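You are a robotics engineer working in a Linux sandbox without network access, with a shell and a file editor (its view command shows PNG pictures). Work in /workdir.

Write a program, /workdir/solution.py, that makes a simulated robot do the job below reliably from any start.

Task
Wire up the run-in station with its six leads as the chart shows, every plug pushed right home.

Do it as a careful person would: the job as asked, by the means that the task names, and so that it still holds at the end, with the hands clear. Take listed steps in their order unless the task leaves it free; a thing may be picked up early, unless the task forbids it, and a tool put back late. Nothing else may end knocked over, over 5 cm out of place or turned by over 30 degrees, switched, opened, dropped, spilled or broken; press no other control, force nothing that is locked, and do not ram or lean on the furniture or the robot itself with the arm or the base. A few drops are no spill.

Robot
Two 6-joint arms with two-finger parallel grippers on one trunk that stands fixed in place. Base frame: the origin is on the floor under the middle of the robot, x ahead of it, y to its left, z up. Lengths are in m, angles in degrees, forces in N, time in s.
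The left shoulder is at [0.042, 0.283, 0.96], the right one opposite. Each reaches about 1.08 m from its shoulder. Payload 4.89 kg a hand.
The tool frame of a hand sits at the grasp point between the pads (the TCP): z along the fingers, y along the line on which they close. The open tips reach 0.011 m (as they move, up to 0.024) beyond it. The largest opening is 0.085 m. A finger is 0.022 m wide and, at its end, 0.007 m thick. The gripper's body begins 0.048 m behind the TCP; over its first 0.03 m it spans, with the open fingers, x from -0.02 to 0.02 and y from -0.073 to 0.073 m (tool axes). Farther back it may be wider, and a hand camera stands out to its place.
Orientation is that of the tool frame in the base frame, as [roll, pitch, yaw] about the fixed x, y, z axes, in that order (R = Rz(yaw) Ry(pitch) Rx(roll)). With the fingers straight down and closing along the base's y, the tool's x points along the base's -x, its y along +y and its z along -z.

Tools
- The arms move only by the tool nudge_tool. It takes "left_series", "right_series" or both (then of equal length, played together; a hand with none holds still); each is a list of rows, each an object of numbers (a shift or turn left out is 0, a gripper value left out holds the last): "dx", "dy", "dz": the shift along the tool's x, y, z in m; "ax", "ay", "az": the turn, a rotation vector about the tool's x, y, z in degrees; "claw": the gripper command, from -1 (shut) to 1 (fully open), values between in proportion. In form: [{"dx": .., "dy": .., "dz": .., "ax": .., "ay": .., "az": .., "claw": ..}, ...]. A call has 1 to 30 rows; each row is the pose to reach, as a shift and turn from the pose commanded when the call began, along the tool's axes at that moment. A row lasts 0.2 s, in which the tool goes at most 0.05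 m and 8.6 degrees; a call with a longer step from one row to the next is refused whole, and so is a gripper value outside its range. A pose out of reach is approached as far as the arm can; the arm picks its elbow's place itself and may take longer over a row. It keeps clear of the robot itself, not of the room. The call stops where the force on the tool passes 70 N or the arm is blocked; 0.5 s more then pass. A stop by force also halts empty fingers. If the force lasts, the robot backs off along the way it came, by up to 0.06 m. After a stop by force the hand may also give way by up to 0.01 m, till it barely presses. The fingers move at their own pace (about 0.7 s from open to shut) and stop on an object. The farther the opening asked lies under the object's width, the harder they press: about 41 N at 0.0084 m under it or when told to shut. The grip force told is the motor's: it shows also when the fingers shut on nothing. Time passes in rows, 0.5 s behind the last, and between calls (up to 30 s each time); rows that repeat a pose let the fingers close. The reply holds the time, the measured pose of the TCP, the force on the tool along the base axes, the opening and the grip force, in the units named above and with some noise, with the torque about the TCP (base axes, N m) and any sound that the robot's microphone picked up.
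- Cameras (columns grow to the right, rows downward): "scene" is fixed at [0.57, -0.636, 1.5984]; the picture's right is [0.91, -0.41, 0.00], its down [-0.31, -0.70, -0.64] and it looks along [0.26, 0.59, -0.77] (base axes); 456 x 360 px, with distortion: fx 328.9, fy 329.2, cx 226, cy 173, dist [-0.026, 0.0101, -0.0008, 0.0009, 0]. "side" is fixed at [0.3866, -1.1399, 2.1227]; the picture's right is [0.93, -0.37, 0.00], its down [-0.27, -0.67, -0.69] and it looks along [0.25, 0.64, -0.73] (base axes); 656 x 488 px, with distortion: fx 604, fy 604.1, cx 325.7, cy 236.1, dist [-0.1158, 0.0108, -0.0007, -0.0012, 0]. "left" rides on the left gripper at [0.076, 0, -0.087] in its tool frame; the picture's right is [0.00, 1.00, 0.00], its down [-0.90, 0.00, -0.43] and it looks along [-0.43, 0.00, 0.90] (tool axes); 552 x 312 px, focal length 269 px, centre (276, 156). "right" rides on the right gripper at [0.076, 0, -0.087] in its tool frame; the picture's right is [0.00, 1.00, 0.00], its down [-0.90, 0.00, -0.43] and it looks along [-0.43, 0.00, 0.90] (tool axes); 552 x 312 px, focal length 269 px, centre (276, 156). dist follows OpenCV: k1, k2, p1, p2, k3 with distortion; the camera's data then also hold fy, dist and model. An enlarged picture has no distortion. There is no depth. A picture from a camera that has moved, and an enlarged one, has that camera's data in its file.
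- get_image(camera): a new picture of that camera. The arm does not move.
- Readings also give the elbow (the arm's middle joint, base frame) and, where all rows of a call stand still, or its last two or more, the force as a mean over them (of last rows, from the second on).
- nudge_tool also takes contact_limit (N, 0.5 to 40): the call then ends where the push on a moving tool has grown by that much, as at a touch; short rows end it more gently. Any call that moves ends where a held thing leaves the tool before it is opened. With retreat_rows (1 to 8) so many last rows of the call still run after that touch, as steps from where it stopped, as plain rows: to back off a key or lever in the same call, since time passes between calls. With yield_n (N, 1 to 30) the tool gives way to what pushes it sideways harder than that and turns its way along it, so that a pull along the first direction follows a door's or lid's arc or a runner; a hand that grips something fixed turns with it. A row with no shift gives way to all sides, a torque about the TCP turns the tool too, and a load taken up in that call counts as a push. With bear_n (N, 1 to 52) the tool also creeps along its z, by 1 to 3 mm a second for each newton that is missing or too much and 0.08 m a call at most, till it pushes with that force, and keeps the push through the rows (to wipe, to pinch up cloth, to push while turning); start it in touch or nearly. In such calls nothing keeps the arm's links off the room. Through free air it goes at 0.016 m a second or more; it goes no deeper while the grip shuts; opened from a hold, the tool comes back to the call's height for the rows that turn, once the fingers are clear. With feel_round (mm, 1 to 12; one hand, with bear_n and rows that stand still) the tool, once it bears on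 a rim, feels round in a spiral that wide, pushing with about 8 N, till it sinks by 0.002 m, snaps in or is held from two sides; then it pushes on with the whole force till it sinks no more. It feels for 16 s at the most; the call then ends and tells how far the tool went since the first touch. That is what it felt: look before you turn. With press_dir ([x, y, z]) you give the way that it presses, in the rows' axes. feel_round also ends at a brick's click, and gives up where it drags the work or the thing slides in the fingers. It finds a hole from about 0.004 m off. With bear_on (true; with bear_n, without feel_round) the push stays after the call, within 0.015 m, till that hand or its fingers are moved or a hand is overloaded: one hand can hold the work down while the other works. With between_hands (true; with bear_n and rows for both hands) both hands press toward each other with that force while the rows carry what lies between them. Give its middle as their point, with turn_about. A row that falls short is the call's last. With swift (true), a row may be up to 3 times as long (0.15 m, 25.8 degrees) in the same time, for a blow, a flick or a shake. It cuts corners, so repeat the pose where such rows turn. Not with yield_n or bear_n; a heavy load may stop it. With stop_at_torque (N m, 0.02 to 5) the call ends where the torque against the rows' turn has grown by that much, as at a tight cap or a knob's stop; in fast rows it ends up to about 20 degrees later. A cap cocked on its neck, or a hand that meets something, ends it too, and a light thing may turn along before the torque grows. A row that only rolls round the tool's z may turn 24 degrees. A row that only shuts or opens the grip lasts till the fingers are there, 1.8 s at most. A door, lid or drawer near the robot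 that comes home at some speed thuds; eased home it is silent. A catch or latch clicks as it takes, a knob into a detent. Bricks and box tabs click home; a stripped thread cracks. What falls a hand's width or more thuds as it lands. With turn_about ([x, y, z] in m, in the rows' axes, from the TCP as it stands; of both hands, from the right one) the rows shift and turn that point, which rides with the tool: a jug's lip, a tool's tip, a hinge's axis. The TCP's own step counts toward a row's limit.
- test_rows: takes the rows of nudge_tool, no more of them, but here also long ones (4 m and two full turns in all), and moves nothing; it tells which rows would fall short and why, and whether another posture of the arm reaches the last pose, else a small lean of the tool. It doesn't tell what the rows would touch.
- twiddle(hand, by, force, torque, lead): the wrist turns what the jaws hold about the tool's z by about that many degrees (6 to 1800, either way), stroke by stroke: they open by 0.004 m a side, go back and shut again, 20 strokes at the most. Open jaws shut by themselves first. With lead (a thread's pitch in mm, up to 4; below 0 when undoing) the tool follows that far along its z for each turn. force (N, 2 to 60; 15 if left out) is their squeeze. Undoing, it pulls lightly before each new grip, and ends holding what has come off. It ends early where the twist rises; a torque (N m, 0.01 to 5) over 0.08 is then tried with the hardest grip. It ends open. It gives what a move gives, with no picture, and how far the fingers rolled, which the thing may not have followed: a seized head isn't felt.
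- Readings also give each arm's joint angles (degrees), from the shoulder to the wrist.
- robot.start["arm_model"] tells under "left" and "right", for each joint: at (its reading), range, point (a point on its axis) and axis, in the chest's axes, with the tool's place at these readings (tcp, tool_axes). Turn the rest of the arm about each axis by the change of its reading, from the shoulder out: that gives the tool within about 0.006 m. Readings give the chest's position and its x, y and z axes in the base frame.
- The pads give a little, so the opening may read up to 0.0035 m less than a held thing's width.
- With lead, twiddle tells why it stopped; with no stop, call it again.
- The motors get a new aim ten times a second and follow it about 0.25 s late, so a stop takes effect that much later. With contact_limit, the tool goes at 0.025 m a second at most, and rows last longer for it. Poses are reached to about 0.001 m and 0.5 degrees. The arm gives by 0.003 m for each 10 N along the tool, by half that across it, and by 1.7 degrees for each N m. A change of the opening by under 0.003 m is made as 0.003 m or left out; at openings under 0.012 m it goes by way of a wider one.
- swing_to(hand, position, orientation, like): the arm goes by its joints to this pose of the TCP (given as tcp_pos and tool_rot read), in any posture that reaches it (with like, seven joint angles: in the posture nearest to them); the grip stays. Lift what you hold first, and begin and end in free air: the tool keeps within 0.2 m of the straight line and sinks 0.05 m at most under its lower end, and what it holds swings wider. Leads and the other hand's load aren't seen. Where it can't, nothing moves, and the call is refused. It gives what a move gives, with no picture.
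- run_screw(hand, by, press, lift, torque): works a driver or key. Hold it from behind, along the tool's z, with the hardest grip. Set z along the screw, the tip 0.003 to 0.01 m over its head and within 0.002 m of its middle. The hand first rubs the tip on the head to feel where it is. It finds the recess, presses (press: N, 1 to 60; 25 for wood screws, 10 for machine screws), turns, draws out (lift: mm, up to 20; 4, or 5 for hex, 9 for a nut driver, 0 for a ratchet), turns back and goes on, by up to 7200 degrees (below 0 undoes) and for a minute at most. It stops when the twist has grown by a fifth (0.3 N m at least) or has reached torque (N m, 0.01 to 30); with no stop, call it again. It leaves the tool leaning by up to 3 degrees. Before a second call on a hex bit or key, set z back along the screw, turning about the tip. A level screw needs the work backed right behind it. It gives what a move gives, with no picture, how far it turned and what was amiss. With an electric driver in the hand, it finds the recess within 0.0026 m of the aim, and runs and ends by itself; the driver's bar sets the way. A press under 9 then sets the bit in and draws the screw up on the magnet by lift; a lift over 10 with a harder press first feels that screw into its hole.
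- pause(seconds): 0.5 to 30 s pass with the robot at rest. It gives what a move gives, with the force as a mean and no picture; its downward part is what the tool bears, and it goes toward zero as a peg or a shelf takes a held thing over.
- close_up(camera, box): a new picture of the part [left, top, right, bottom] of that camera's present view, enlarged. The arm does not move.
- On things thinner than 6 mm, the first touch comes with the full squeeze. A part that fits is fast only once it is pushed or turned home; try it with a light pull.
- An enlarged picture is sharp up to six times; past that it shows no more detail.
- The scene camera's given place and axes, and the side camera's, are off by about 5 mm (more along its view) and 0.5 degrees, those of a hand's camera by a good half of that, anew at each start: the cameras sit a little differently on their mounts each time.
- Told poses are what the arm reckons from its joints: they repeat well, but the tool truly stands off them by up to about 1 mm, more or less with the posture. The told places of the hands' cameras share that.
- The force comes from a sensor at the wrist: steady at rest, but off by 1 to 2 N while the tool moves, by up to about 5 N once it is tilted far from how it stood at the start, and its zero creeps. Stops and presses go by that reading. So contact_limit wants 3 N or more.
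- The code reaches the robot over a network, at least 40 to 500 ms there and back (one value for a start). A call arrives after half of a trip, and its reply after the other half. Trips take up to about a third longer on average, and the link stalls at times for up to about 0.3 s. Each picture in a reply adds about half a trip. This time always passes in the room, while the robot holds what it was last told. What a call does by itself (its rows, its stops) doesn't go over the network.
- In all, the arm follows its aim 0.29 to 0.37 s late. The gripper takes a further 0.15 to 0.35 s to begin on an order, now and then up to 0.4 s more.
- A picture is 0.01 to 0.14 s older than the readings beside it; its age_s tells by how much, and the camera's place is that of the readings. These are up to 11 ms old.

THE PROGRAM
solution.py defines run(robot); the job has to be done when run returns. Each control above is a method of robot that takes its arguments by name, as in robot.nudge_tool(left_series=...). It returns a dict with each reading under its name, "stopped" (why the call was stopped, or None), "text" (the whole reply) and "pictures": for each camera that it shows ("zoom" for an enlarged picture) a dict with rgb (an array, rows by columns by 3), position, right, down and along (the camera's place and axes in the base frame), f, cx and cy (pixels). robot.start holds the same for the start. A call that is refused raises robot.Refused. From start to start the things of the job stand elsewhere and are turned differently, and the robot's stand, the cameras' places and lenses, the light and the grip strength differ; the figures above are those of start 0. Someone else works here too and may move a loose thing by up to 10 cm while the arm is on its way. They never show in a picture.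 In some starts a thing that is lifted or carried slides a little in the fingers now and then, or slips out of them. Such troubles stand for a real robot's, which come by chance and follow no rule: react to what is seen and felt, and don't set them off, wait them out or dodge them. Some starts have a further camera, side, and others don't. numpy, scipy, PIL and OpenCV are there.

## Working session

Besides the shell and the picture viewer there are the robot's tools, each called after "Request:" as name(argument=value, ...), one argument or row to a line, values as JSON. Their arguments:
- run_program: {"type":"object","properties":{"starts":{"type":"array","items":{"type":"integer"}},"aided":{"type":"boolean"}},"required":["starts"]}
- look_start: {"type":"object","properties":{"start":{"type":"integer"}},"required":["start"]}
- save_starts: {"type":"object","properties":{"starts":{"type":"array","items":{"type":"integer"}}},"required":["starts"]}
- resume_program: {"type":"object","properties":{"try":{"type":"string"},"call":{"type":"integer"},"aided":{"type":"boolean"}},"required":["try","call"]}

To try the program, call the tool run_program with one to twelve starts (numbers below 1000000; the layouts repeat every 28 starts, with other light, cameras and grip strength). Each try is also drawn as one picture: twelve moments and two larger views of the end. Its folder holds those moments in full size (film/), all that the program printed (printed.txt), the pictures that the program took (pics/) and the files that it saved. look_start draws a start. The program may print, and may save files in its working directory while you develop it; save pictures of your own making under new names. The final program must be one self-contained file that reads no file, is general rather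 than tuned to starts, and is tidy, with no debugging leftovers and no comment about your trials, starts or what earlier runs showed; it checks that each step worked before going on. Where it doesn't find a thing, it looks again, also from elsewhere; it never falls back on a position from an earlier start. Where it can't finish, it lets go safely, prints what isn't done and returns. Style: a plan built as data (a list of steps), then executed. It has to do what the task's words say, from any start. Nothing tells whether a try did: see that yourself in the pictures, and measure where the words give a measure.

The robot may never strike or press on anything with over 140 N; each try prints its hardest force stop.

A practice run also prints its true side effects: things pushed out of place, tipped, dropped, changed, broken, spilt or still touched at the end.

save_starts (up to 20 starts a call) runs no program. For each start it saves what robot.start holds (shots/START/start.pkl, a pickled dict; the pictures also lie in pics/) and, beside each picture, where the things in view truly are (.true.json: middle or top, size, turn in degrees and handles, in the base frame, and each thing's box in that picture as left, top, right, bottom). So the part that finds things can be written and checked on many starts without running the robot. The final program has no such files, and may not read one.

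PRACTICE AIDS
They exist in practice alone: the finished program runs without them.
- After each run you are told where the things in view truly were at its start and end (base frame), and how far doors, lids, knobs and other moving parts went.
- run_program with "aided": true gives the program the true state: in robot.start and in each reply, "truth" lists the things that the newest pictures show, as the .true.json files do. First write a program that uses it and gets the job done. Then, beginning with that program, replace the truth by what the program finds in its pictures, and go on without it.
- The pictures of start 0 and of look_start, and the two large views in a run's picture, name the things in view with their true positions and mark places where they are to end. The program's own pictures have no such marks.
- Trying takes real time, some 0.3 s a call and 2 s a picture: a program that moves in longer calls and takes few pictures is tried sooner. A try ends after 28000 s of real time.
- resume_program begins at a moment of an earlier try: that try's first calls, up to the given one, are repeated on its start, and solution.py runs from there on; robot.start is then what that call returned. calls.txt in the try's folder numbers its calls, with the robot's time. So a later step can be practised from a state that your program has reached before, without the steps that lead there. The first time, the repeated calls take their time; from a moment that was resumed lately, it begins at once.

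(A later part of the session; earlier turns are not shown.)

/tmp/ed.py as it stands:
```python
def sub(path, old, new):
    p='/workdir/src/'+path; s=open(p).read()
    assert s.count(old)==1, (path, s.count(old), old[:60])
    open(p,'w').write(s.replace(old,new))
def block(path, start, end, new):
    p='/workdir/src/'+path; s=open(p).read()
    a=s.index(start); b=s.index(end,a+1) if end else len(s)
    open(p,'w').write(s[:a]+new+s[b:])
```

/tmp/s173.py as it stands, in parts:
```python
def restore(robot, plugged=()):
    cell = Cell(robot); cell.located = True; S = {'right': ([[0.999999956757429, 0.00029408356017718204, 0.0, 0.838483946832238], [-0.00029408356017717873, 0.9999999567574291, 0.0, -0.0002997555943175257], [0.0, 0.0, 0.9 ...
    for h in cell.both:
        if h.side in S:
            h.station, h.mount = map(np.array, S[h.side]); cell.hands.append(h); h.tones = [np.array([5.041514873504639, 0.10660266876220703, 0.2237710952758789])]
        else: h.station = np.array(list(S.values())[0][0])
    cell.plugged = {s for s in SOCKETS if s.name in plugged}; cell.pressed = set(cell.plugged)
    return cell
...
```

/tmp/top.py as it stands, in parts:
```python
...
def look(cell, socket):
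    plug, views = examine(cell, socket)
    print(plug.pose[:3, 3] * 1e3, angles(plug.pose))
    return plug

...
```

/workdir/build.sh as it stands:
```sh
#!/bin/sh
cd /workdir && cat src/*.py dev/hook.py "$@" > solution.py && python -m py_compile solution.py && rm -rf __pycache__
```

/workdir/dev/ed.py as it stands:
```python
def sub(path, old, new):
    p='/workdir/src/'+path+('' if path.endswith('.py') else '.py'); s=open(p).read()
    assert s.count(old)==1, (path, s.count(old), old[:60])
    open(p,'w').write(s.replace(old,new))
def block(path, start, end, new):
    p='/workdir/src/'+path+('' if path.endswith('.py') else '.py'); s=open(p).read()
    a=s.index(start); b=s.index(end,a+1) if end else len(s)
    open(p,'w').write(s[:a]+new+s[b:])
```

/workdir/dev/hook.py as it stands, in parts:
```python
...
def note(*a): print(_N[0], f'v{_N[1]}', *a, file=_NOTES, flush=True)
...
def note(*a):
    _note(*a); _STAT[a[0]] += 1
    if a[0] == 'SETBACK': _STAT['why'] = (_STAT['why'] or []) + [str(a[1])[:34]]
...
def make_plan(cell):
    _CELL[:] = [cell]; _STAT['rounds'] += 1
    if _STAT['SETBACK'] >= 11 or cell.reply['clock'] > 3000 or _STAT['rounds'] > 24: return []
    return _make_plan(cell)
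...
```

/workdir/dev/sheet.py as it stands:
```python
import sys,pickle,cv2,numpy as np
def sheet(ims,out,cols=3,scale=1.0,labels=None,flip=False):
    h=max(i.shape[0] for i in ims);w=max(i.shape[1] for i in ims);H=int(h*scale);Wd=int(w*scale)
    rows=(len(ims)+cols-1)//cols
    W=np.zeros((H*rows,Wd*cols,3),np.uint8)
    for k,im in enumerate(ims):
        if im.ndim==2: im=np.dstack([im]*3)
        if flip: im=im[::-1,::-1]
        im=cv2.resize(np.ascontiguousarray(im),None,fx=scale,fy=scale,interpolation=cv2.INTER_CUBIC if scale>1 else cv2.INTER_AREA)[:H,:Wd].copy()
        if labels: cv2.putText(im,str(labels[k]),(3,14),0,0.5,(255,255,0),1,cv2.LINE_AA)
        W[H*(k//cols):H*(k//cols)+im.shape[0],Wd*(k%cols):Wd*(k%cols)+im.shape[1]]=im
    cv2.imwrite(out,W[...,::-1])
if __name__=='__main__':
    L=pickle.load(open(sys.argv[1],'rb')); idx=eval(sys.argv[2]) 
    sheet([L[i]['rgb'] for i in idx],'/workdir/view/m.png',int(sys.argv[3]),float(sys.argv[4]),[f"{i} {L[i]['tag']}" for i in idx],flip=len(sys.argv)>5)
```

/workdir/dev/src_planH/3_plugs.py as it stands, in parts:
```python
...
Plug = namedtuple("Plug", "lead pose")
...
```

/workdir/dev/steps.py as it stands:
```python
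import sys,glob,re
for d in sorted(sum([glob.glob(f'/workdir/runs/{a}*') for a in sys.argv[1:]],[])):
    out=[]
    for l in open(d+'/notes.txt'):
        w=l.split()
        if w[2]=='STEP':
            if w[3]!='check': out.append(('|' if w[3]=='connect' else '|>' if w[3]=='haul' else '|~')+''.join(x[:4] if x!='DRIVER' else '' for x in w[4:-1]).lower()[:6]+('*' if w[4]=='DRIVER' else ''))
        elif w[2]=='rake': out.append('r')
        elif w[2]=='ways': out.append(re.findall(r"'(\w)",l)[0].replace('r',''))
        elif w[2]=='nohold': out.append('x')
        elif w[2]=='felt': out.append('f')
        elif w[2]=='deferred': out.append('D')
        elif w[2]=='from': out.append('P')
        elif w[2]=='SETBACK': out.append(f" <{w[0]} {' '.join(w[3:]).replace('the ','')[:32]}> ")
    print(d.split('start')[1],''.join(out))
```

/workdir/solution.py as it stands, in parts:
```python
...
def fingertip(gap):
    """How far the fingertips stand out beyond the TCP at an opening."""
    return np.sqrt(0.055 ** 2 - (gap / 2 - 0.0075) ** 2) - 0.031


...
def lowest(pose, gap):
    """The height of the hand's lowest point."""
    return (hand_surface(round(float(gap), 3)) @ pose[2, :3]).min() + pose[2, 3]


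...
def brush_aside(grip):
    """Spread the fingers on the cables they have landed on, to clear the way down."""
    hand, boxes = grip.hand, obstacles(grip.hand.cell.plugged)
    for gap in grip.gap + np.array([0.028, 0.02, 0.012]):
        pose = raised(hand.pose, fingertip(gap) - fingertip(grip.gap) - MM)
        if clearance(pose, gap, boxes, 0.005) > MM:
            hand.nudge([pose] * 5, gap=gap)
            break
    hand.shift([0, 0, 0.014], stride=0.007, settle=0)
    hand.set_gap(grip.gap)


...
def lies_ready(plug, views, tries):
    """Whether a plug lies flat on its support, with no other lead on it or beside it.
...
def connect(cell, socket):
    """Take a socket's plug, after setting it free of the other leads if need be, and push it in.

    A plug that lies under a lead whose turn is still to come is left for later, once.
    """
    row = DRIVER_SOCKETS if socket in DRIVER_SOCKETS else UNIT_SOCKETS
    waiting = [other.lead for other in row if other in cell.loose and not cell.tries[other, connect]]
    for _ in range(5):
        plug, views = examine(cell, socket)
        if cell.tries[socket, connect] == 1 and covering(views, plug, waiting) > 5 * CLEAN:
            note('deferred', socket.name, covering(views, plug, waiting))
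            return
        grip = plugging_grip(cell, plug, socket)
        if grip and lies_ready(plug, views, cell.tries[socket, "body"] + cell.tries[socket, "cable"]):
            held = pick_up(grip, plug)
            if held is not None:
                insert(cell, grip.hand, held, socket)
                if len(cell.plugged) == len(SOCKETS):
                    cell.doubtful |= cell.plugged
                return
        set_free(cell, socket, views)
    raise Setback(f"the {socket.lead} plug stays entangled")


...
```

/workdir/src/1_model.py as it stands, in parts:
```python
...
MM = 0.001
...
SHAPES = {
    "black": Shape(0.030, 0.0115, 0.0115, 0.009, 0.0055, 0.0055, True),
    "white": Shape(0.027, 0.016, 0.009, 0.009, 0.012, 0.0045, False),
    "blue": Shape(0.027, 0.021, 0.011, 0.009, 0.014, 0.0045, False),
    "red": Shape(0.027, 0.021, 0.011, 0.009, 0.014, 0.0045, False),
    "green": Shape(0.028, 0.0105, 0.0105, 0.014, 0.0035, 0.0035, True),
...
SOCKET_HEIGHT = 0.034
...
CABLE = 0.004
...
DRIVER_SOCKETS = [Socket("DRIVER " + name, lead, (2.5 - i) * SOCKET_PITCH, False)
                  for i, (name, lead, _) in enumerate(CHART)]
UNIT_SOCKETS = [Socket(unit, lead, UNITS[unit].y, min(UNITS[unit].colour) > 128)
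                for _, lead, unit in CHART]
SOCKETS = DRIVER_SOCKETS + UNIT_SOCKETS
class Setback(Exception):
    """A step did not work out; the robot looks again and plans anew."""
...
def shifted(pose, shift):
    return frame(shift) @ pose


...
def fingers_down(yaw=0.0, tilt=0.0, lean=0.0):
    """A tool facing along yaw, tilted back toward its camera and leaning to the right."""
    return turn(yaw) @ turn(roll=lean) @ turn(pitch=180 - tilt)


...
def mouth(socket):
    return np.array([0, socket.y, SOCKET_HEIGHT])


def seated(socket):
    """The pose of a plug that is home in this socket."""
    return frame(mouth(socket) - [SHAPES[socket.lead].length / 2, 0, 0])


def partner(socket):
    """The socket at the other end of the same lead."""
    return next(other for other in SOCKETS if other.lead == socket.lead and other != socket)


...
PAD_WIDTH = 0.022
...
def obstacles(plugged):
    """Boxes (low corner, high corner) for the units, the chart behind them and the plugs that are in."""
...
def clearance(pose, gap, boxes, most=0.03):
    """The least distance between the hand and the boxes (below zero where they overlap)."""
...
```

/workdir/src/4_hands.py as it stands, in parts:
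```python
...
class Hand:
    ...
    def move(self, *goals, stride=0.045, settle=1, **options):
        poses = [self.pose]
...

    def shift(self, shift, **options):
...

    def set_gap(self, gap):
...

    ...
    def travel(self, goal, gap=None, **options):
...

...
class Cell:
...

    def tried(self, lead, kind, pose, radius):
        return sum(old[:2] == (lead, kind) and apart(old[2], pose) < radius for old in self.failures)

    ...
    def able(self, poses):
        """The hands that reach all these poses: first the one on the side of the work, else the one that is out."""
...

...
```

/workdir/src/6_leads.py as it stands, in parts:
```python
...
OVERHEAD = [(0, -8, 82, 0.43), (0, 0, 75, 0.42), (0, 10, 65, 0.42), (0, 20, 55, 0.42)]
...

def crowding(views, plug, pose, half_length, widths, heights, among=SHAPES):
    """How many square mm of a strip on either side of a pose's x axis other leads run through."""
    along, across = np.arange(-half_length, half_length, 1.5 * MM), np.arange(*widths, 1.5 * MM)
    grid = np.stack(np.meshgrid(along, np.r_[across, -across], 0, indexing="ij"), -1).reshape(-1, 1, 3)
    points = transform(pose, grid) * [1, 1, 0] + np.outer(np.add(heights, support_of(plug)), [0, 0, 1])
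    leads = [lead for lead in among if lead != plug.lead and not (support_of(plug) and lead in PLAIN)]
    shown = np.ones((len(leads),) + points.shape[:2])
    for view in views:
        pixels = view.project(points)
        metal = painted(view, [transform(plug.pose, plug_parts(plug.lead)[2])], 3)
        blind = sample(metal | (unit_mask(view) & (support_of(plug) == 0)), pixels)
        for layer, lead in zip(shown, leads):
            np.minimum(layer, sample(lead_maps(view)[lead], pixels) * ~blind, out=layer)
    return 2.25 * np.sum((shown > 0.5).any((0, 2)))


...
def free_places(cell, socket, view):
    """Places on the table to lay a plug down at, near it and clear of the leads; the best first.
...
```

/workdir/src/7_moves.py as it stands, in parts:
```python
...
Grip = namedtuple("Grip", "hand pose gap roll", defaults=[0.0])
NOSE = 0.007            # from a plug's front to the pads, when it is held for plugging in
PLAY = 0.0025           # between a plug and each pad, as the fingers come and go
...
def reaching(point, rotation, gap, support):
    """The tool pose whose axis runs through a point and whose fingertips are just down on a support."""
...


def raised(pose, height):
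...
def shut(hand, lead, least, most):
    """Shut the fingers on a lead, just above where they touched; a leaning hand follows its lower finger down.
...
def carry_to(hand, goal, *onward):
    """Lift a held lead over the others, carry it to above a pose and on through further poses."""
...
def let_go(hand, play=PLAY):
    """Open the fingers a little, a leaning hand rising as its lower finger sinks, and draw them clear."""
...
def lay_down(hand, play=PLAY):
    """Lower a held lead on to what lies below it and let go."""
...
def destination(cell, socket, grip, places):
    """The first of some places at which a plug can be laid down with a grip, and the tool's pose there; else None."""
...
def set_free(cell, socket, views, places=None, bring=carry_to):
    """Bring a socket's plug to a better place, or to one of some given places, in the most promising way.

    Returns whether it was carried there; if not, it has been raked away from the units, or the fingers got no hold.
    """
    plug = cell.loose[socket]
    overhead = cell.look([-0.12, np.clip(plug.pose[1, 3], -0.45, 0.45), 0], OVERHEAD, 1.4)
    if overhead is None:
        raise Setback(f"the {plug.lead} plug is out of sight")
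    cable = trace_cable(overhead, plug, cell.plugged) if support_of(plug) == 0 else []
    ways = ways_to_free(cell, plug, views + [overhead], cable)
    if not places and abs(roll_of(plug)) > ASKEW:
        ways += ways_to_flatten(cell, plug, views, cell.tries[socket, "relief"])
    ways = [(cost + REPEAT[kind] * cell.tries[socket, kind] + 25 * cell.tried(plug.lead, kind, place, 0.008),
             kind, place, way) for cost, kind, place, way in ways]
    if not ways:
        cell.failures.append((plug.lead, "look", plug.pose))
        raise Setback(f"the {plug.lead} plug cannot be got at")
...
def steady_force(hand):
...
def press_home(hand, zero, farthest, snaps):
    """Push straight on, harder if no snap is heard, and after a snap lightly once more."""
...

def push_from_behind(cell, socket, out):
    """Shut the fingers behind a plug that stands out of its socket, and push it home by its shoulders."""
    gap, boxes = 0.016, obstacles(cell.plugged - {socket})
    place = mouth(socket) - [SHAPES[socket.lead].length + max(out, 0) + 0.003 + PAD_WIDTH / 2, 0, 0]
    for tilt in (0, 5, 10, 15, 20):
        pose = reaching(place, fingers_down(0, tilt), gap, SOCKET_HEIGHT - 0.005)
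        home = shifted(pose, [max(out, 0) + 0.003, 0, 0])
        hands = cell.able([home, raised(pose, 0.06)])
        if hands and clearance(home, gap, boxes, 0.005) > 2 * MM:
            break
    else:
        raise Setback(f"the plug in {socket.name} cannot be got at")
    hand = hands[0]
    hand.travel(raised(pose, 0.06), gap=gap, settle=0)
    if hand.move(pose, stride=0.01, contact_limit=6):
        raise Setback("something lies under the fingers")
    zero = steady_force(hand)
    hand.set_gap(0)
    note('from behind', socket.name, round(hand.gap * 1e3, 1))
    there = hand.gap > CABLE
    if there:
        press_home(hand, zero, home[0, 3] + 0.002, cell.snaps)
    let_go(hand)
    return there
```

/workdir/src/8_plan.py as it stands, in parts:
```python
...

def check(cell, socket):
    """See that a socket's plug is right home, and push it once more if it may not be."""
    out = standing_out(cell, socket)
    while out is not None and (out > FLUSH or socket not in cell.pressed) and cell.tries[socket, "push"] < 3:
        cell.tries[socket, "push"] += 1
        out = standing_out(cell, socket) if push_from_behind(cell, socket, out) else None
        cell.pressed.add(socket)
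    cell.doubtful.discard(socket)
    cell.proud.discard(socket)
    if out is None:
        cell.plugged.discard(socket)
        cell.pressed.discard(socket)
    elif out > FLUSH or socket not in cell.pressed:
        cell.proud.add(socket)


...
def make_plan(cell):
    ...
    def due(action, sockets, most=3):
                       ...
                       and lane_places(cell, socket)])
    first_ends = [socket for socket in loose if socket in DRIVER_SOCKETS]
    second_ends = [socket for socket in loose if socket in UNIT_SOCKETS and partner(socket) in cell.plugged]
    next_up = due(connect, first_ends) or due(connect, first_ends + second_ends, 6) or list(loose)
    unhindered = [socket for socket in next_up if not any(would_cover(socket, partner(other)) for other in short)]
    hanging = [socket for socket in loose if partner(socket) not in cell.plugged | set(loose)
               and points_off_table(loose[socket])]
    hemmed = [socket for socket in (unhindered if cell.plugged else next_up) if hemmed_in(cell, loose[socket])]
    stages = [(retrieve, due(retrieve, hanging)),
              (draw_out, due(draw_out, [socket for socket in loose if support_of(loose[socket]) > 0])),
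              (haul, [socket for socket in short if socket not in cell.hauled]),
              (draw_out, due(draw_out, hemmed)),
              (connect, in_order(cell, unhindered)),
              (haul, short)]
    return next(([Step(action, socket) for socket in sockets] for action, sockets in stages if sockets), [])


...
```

Request:
resume_program(
  try="026_start173",
  call=973,
)

```text
start 173: the program ran to its end; ended at 2737 s after 203 calls; force stops 0; side effects: none; picture: runs/032_start173/film.png
truly, at the start (base frame, m): black station lead middle [0.672, 0.036, 0.743]; black lead plug middle [0.665, 0.301, 0.746], turned 2.0 degrees; black lead plug middle [0.685, -0.229, 0.746], turned -178.0 degrees; white station lead middle [0.699, 0.181, 0.743]; white lead plug middle [0.7, 0.447, 0.744], turned -3.0 degrees; white lead plug middle [0.721, -0.082, 0.745], turned -171.0 degrees; blue station lead middle [0.814, -0.161, 0.743]; blue lead plug middle [0.827, 0.104, 0.745], turned -2.0 degrees; blue lead plug middle [0.809, -0.427, 0.745], turned 179.0 degrees; red station lead middle [0.787, 0.069, 0.746]; red lead plug middle [0.765, 0.333, 0.745], turned 6.0 degrees; red lead plug middle [0.822, -0.191, 0.747], turned -160.0 degrees; green station lead middle [0.803, -0.226, 0.758]; green lead plug middle [0.894, -0.017, 0.811], turned 124.0 degrees; green lead plug middle [0.788, -0.487, 0.745], turned 177.0 degrees; yellow station lead middle [0.71, -0.061, 0.743]
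truly, at the end (base frame, m): black station lead middle [0.702, 0.237, 0.756]; black lead plug middle [0.824, 0.385, 0.774], turned -90.0 degrees; black lead plug middle [0.824, 0.095, 0.774], turned -90.0 degrees; white station lead middle [0.698, 0.173, 0.752]; white lead plug middle [0.824, 0.285, 0.774], turned -90.0 degrees; white lead plug middle [0.824, 0.057, 0.773], turned -90.0 degrees; blue station lead middle [0.705, -0.115, 0.756]; blue lead plug middle [0.824, 0.019, 0.773], turned -89.0 degrees; blue lead plug middle [0.824, -0.183, 0.774], turned -89.0 degrees; red station lead middle [0.699, 0.067, 0.752]; red lead plug middle [0.824, 0.183, 0.774], turned -90.0 degrees; red lead plug middle [0.824, -0.02, 0.773], turned -88.0 degrees; green station lead middle [0.698, -0.156, 0.757]; green lead plug middle [0.827, -0.057, 0.774], turned 90.0 degrees; green lead plug middle [0.827, -0.28, 0.774], turned 90.0 degrees; yellow station lead middle [0.701, -0.196, 0.757]
False
```

```bash
cd /workdir; cut -c1-150 runs/032*/notes.txt | grep -v -E "pressed|entered|socket|seated|hover|crowding"
```

```text
4 v2 examined yellow [-155.    33.2    7.1] [82.1 -2.5 88.2] True 0.15
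6 v3 ways [(-45, 'neck'), (-35, 'neck'), (2, 'body'), (2, 'body'), (7, 'body')]
10 v3 touch 0.1 2.0
12 v3 closed 7.0 31.1
12 v3 move aside yellow [-155.    33.2    7.1] [-130.    33.2    6. ] 82.0 roll -84
23 v5 examined yellow [-127.    33.3    8.5] [75.   1.9 88.4] True 0.13
25 v6 ways [(2, 'body'), (2, 'body'), (7, 'body'), (7, 'body'), (12, 'body')]
30 v7 touch 0.7 11.8
32 v7 closed 12.9 31.6
32 v7 move aside yellow [-127.    33.3    8.5] [-155.    33.3    6. ] 90.0 roll 0
43 v9 examined yellow [-155.1   34.9    9. ] [89.8  2.5 88.5] True 0.12
45 v10 ways [(-12, 'neck'), (-2, 'neck'), (17, 'body'), (17, 'body'), (22, 'body')]
49 v10 touch 0.2 2.0
51 v10 closed 7.0 31.9
51 v10 move aside yellow [-155.1   34.9    9. ] [-160.    14.9    6. ] 65.0 roll 84
62 v12 examined yellow [-164.9   21.1    7.3] [72.3 -2.6 88.8] True 0.12
64 v13 ways [(16, 'neck'), (17, 'body'), (17, 'body'), (22, 'body'), (22, 'body')]
68 v13 touch -0.1 2.0
70 v13 closed 7.0 32.3
70 v13 move aside yellow [-164.9   21.1    7.3] [-125.    31.1    6. ] 72.0 roll -84
81 v15 examined yellow [-121.5   30.3    8.6] [67.5  2.4 89.6] True 0.11
83 v16 ways [(22, 'body'), (22, 'body'), (27, 'body'), (29, 'body'), (42, 'body')]
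88 v17 touch 0.8 11.6
90 v17 closed 12.9 31.8
90 v17 move aside yellow [-121.5   30.3    8.6] [-95.   30.5   6. ] 67.0 roll 0
97 v17 SETBACK the yellow plug stays entangled
102 v19 examined yellow [-94.5  31.    8.1] [62.6 -0.8 89.5] True 0.13
104 v20 ways [(32, 'body'), (35, 'body'), (37, 'body'), (42, 'body'), (43, 'body')]
109 v21 touch 0.7 11.6
111 v21 closed 13.3 31.9
111 v21 move aside yellow [-94.5  31.    8.1] [-80.   50.8   6. ] 63.0 roll 0
122 v23 examined yellow [-83.7  46.9  19.7] [65.6 -9.4 79.6] True 0.17
125 v24 ways [(35, 'neck'), (47, 'body'), (50, 'body'), (53, 'body'), (59, 'body')]
133 v24 brushed 3.8
135 v24 touch 1.6 2.0
137 v24 closed 7.8 32.0
137 v24 move aside yellow [-83.7  46.9  19.7] [-95.   -3.1   6. ] 41.0 roll 84
148 v26 examined yellow [-116.9   20.     8.9] [60.  -0.1 91.9] True 0.13
150 v27 ways [(23, 'neck'), (33, 'neck'), (47, 'body'), (52, 'body'), (55, 'body')]
154 v27 touch 0.1 2.0
156 v27 closed 7.8 31.9
156 v27 move aside yellow [-116.9   20.     8.9] [-155.   30.    6.] 60.0 roll 84
167 v29 examined yellow [-158.5   35.6    7.4] [73.7 -2.3 89.1] True 0.11
169 v30 ways [(20, 'neck'), (30, 'neck'), (47, 'body'), (47, 'body'), (52, 'body')]
173 v30 touch 0.2 2.0
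175 v30 closed 7.0 32.4
175 v30 move aside yellow [-158.5   35.6    7.4] [-185.    25.6    6. ] 74.0 roll 84
186 v32 examined yellow [-189.2   32.1    6.9] [84.9 -1.6 88.5] True 0.16
188 v33 ways [(50, 'body'), (52, 'body'), (53, 'body'), (57, 'body'), (61, 'body')]
193 v34 touch 4.2 11.8
195 v34 closed 12.9 31.8
195 v34 move aside yellow [-189.2   32.1    6.9] [-130.    32.2    6. ] 85.0 roll 0
202 v34 SETBACK the yellow plug stays entangled
```

```bash
cd /workdir/dev; python lib.py 032 "[2,9,20,32]" 2 1.2
```

```text
(no output)
```

View /workdir/view/m.png

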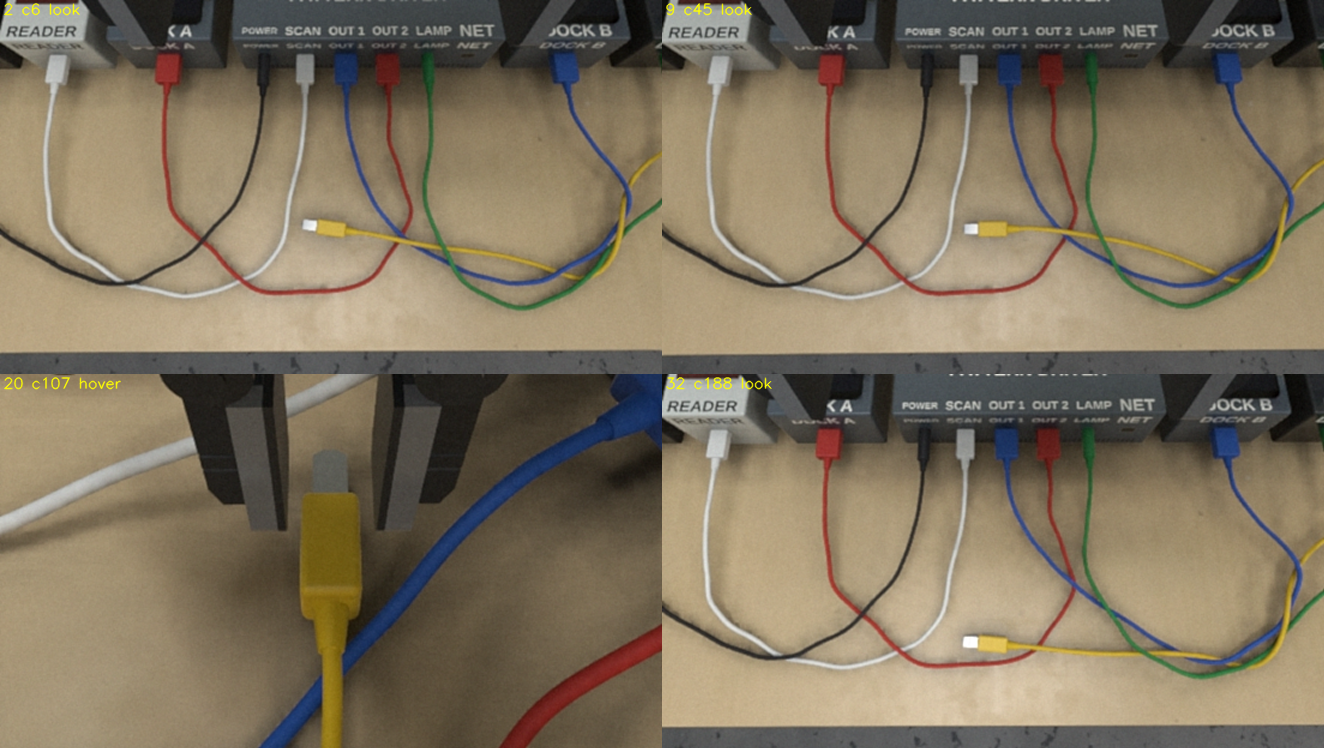

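```bash
cd /workdir/dev; python - <<'E'
from ed import *
block('7_moves','def push_from_behind(',None,'''def reach_for(cell, socket, back, gap, depth):
    """Bring the open fingers down about a socket's axis, with the pads' front this far back from its mouth.

    The fingertips go by depth below the axis. Returns the grip.
    """
    boxes = obstacles(cell.plugged - {socket})
    for tilt in (0, 5, 10, 15, 20):
        pose = reaching(mouth(socket) - [back + PAD_WIDTH / 2, 0, 0], fingers_down(0, tilt), gap, SOCKET_HEIGHT - depth)
        hands = cell.able([shifted(pose, [0.005, 0, 0]), raised(pose, 0.06)])
        if hands and clearance(shifted(pose, [0.005, 0, 0]), gap, boxes, 0.005) > MM:
            hands[0].travel(raised(pose, 0.06), gap=gap, settle=0)
            if hands[0].move(pose, stride=0.01, contact_limit=6):
                raise Setback("something lies under the fingers")
            return Grip(hands[0], pose, gap)
    raise Setback(f"the plug in {socket.name} cannot be got at")


def push_from_behind(cell, socket, out):
    """Shut the fingers behind a plug that stands out of its socket, and push it home by its shoulders."""
    way = max(out, 0) + 0.003
    hand, pose, *_ = reach_for(cell, socket, SHAPES[socket.lead].length + way, 0.016, 0.005)
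    zero = steady_force(hand)
    hand.set_gap(0)
    note('from behind', socket.name, round(hand.gap * 1e3, 1))
    there = hand.gap > CABLE
    if there:
        press_home(hand, zero, pose[0, 3] + way + 0.002, cell.snaps)
    let_go(hand)
    return there


def pull_out(cell, socket):
    """Pull a plug straight out of its socket and lay it on the table."""
    shape = SHAPES[socket.lead]
    plug = cell.loose[socket] = Plug(socket.lead, seated(socket))
    places = free_places(cell, socket, look_over(cell, plug))
    grip = reach_for(cell, socket, 2 * NOSE, shape.width + 2 * PLAY, shape.height / 2)
    choice = destination(cell, socket, grip, places)
    if choice is None or not shut(grip.hand, socket.lead, shape.width - MM, shape.width + 0.002):
        raise Setback(f"the plug in {socket.name} cannot be got at")
    cell.doubtful.add(socket)
    if grip.hand.shift([-shape.tip - 0.015, 0, 0], stride=0.002, contact_limit=40):
        let_go(grip.hand)
        raise Setback(f"the plug in {socket.name} does not come out")
    cell.vacate(socket)
    carry_to(grip.hand, choice[1])
    lay_down(grip.hand)
''')
sub('7_moves','''    overhead = cell.look([-0.12, np.clip(plug.pose[1, 3], -0.45, 0.45), 0], OVERHEAD, 1.4)
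    if overhead is None:
        raise Setback(f"the {plug.lead} plug is out of sight")
''','''    overhead = look_over(cell, plug)
''')
sub('6_leads','''def crowding(''','''def look_over(cell, plug):
    """A view from above of the table about a plug."""
    view = cell.look([-0.12, np.clip(plug.pose[1, 3], -0.45, 0.45), 0], OVERHEAD, 1.4)
    if view is None:
        raise Setback(f"the {plug.lead} plug is out of sight")
    return view


def crowding(''')
sub('4_hands','''    def tried(self''','''    def vacate(self, socket):
        for sockets in (self.plugged, self.pressed, self.doubtful, self.proud):
            sockets.discard(socket)

    def tried(self''')
sub('8_plan','''        cell.plugged.discard(socket)
        cell.pressed.discard(socket)
''','''        cell.vacate(socket)
''')
sub('8_plan','''def check(cell''','''def undo(cell, socket):
    """Unplug a lead whose other plug cannot be set free, so that it can be drawn straight and begun afresh."""
    pull_out(cell, socket)
    for owner, action in list(cell.tries):
        if owner in (socket, partner(socket)) and action is not undo:
            del cell.tries[owner, action]


def check(cell''')
sub('8_plan','''    stages = [(retrieve, due(retrieve, hanging)),
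''','''    stuck = [partner(socket) for socket in loose if partner(socket) in cell.plugged and not due(connect, [socket])]
    stages = [(retrieve, due(retrieve, hanging)),
              (undo, due(undo, stuck, 2)),
''')
E
sed -i "s/'|>' if w\[3\]=='haul'/'|>' if w[3]=='haul' else '|U' if w[3]=='undo' else '|R' if w[3]=='retrieve'/" steps.py
cd ..; cat > /tmp/e2.py <<'E'
def locate_station(cell):
    c = restore(cell.robot, [s.name for s in SOCKETS if s.name != "DRIVER NET"])
    for h, g in zip(cell.both, c.both):
        h.station, h.mount, h.tones = g.station, g.mount, g.tones
        if g in c.hands: cell.hands.append(h)
    cell.located = True; cell.plugged = c.plugged; cell.pressed = c.pressed; cell.hauled = set(UNIT_SOCKETS)
    cell.tries[DRIVER_SOCKETS[5], connect] = 3
    cell.both[0].parked = True
ROUNDS = 10
E
sed -i 's/> 3000 or/> 4000 or/' dev/hook.py; ./build.sh /tmp/s173.py /tmp/e2.py
```

```text
(no output)
```

Request:
resume_program(
  try="026_start173",
  call=973,
)

```text
start 173: the program ran to its end; ended at 3209 s after 424 calls; force stops 0; side effects: none; picture: runs/033_start173/film.png
truly, at the start (base frame, m): black station lead middle [0.672, 0.036, 0.743]; black lead plug middle [0.665, 0.301, 0.746], turned 2.0 degrees; black lead plug middle [0.685, -0.229, 0.746], turned -178.0 degrees; white station lead middle [0.699, 0.181, 0.743]; white lead plug middle [0.7, 0.447, 0.744], turned -3.0 degrees; white lead plug middle [0.721, -0.082, 0.745], turned -171.0 degrees; blue station lead middle [0.814, -0.161, 0.743]; blue lead plug middle [0.827, 0.104, 0.745], turned -2.0 degrees; blue lead plug middle [0.809, -0.427, 0.745], turned 179.0 degrees; red station lead middle [0.787, 0.069, 0.746]; red lead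 plug middle [0.765, 0.333, 0.745], turned 6.0 degrees; red lead plug middle [0.822, -0.191, 0.747], turned -160.0 degrees; green station lead middle [0.803, -0.226, 0.758]; green lead plug middle [0.894, -0.017, 0.811], turned 124.0 degrees; green lead plug middle [0.788, -0.487, 0.745], turned 177.0 degrees; yellow station lead middle [0.71, -0.061, 0.743]
truly, at the end (base frame, m): black station lead middle [0.702, 0.236, 0.756]; black lead plug middle [0.824, 0.385, 0.774], turned -90.0 degrees; black lead plug middle [0.824, 0.095, 0.774], turned -90.0 degrees; white station lead middle [0.696, 0.172, 0.754]; white lead plug middle [0.824, 0.285, 0.774], turned -90.0 degrees; white lead plug middle [0.824, 0.057, 0.774], turned -90.0 degrees; blue station lead middle [0.722, -0.138, 0.758]; blue lead plug middle [0.824, 0.019, 0.774], turned -91.0 degrees; blue lead plug middle [0.824, -0.183, 0.774], turned -89.0 degrees; red station lead middle [0.702, 0.058, 0.752]; red lead plug middle [0.824, 0.183, 0.774], turned -90.0 degrees; red lead plug middle [0.824, -0.02, 0.774], turned -88.0 degrees; green station lead middle [0.721, -0.208, 0.757]; green lead plug middle [0.827, -0.057, 0.774], turned 90.0 degrees; green lead plug middle [0.827, -0.28, 0.774], turned 91.0 degrees; yellow station lead middle [0.727, -0.226, 0.764]
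All twelve plugs are home.
t 3209 snaps 2 {'move aside': 12, 'SETBACK': 1}
```

```bash
cd /workdir; python dev/steps.py 033; cut -c1-130 runs/033*/notes.txt | grep -E "examined|move aside|SETB|survey yellow"; grep pull_out runs/033*/moves.txt | cut -c1-200
```

```text
173 |Unetw|>netwb|>netwb|>netwb|net*bnbnn <241 yellow plug stays entangled> |net*nnn|netwn
9 v4 survey yellow [[-155, 33, 7, 82]]
54 v19 survey yellow [[-155, 35, 7, 82], [-90, -398, 6, -75]]
58 v21 examined yellow [ -90.1 -398.2    7.4] [-74.9   0.4   2.3] True 0.1
67 v23 move aside yellow [ -90.1 -398.2    7.4] [-180. -575.    6.] -90.0 roll 0
83 v27 survey yellow [[-133, -25, 6, 90], [-169, -503, 6, -97]]
88 v29 examined yellow [-168.8 -503.9    6.1] [-96.2  -1.5   3.3] True 0.13
97 v31 move aside yellow [-168.8 -503.9    6.1] [-180. -575.    6.] -90.0 roll 0
113 v35 survey yellow [[-133, -29, 6, 90], [-174, -512, 6, -97]]
118 v37 examined yellow [-174.3 -512.8    6.4] [-96.5  -1.4   2.9] True 0.13
127 v39 move aside yellow [-174.3 -512.8    6.4] [-180. -575.    6.] -90.0 roll 0
143 v43 survey yellow [[-133, -29, 6, 90], [-172, -508, 6, -97]]
148 v45 examined yellow [-133.1  -29.3    8.6] [87.5  1.1 90.3] True 0.14
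157 v47 move aside yellow [-133.1  -29.3    8.6] [-160.    10.6    6. ] 87.0 roll 0
168 v49 examined yellow [-159.8   11.2    8.2] [87.1  0.3 91.8] True 0.11
176 v50 move aside yellow [-159.8   11.2    8.2] [-210.    -8.8    6. ] 87.0 roll 84
187 v52 examined yellow [-189.9   -3.    10.5] [103.3  -1.6  11.3] True 0.18
196 v54 move aside yellow [-189.9   -3.    10.5] [-140.    28.2    6. ] 100.0 roll 0
207 v56 examined yellow [-140.    25.6    8.6] [84.4  2.7 89.5] True 0.1
215 v57 move aside yellow [-140.    25.6    8.6] [-160.    45.6    6. ] 59.0 roll 84
226 v59 examined yellow [-132.8   37.3    8.4] [73.   0.1 89.6] True 0.11
234 v60 move aside yellow [-132.8   37.3    8.4] [-165.    37.3    6. ] 90.0 roll -84
241 v60 SETBACK the yellow plug stays entangled
262 v69 survey yellow [[-161, 37, 6, 90], [-167, -439, 6, -82]]
266 v71 examined yellow [-161.4   37.9    7.6] [92.9 -0.6 89. ] True 0.11
274 v72 move aside yellow [-161.4   37.9    7.6] [-210.   -52.1    6. ] 93.0 roll 84
285 v74 examined yellow [-223.2  -35.7    8.5] [104.1   0.4  94.3] True 0.1
293 v75 move aside yellow [-223.2  -35.7    8.5] [-210.   -85.7    6. ] 100.0 roll 84
304 v77 examined yellow [-221.   -73.3   10.3] [ 99.3  -0.4 -53.6] True 0.14
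312 v78 move aside yellow [-221.   -73.3   10.3] [-185.   -63.3    6. ] 99.0 roll -84
323 v80 examined yellow [-226.7  -56.9    7.9] [99.2  1.1 -1.4] True 0.1
354 v87 survey yellow [[-150, -452, 7, -112]]
359 v89 examined yellow [-149.9 -452.     9. ] [-112.2    7.4   90.4] True 0.13
367 v90 move aside yellow [-149.9 -452.     9. ] [-125. -470.    6.] -100.0 roll 84
378 v92 examined yellow [-134.7 -469.9    7.5] [-67.9   0.6   0.7] True 0.12
14 2285.9 r reach_for<pull_out [ -25.4 -372.1   52.2] [-0.2  0.1 -0. ] F [ 0.5 -1.   1. ] g 20.0 0.1
15 2291.6 r shut<pull_out [ -25.4 -372.1   52.2] [-0.2  0.1 -0. ] F [ 0.3 -0.9  0.5] g 20.0 0.0
17 2297.9 r pull_out<undo [ -53.1 -371.9   53.2] [ 0.1 -0.2  0.1] F [ 0.5 -1.1  0. ] g 14.8 31.3 heard: pop
22 2312.3 r lay_down<pull_out [ -80.3 -359.9   25.3] [-89.9  -0.1  -0. ] F [-0.2 -0.7  0.6] g 15.2 31.8
```

```bash
cd /workdir/dev; python - <<'E'
from ed import *
sub('7_moves','raised(hand.pose, fingertip(gap) - fingertip(grip.gap) - MM)','raised(hand.pose, lowest(hand.pose, grip.gap) - lowest(hand.pose, gap) - MM)')
sub('8_plan','''        if grip and lies_ready(plug, views, cell.tries[socket, "body"] + cell.tries[socket, "cable"]):''','''        if grip and lies_ready(plug, views, sum(cell.tries[socket, kind] for kind in ("body", "relief", "cable"))):''')
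E
cd ..; ./build.sh; rm -rf dev/src_planI; cp -r src dev/src_planI; python -m pyflakes solution.py 2>/dev/null | head
```

```text
(no output)
```

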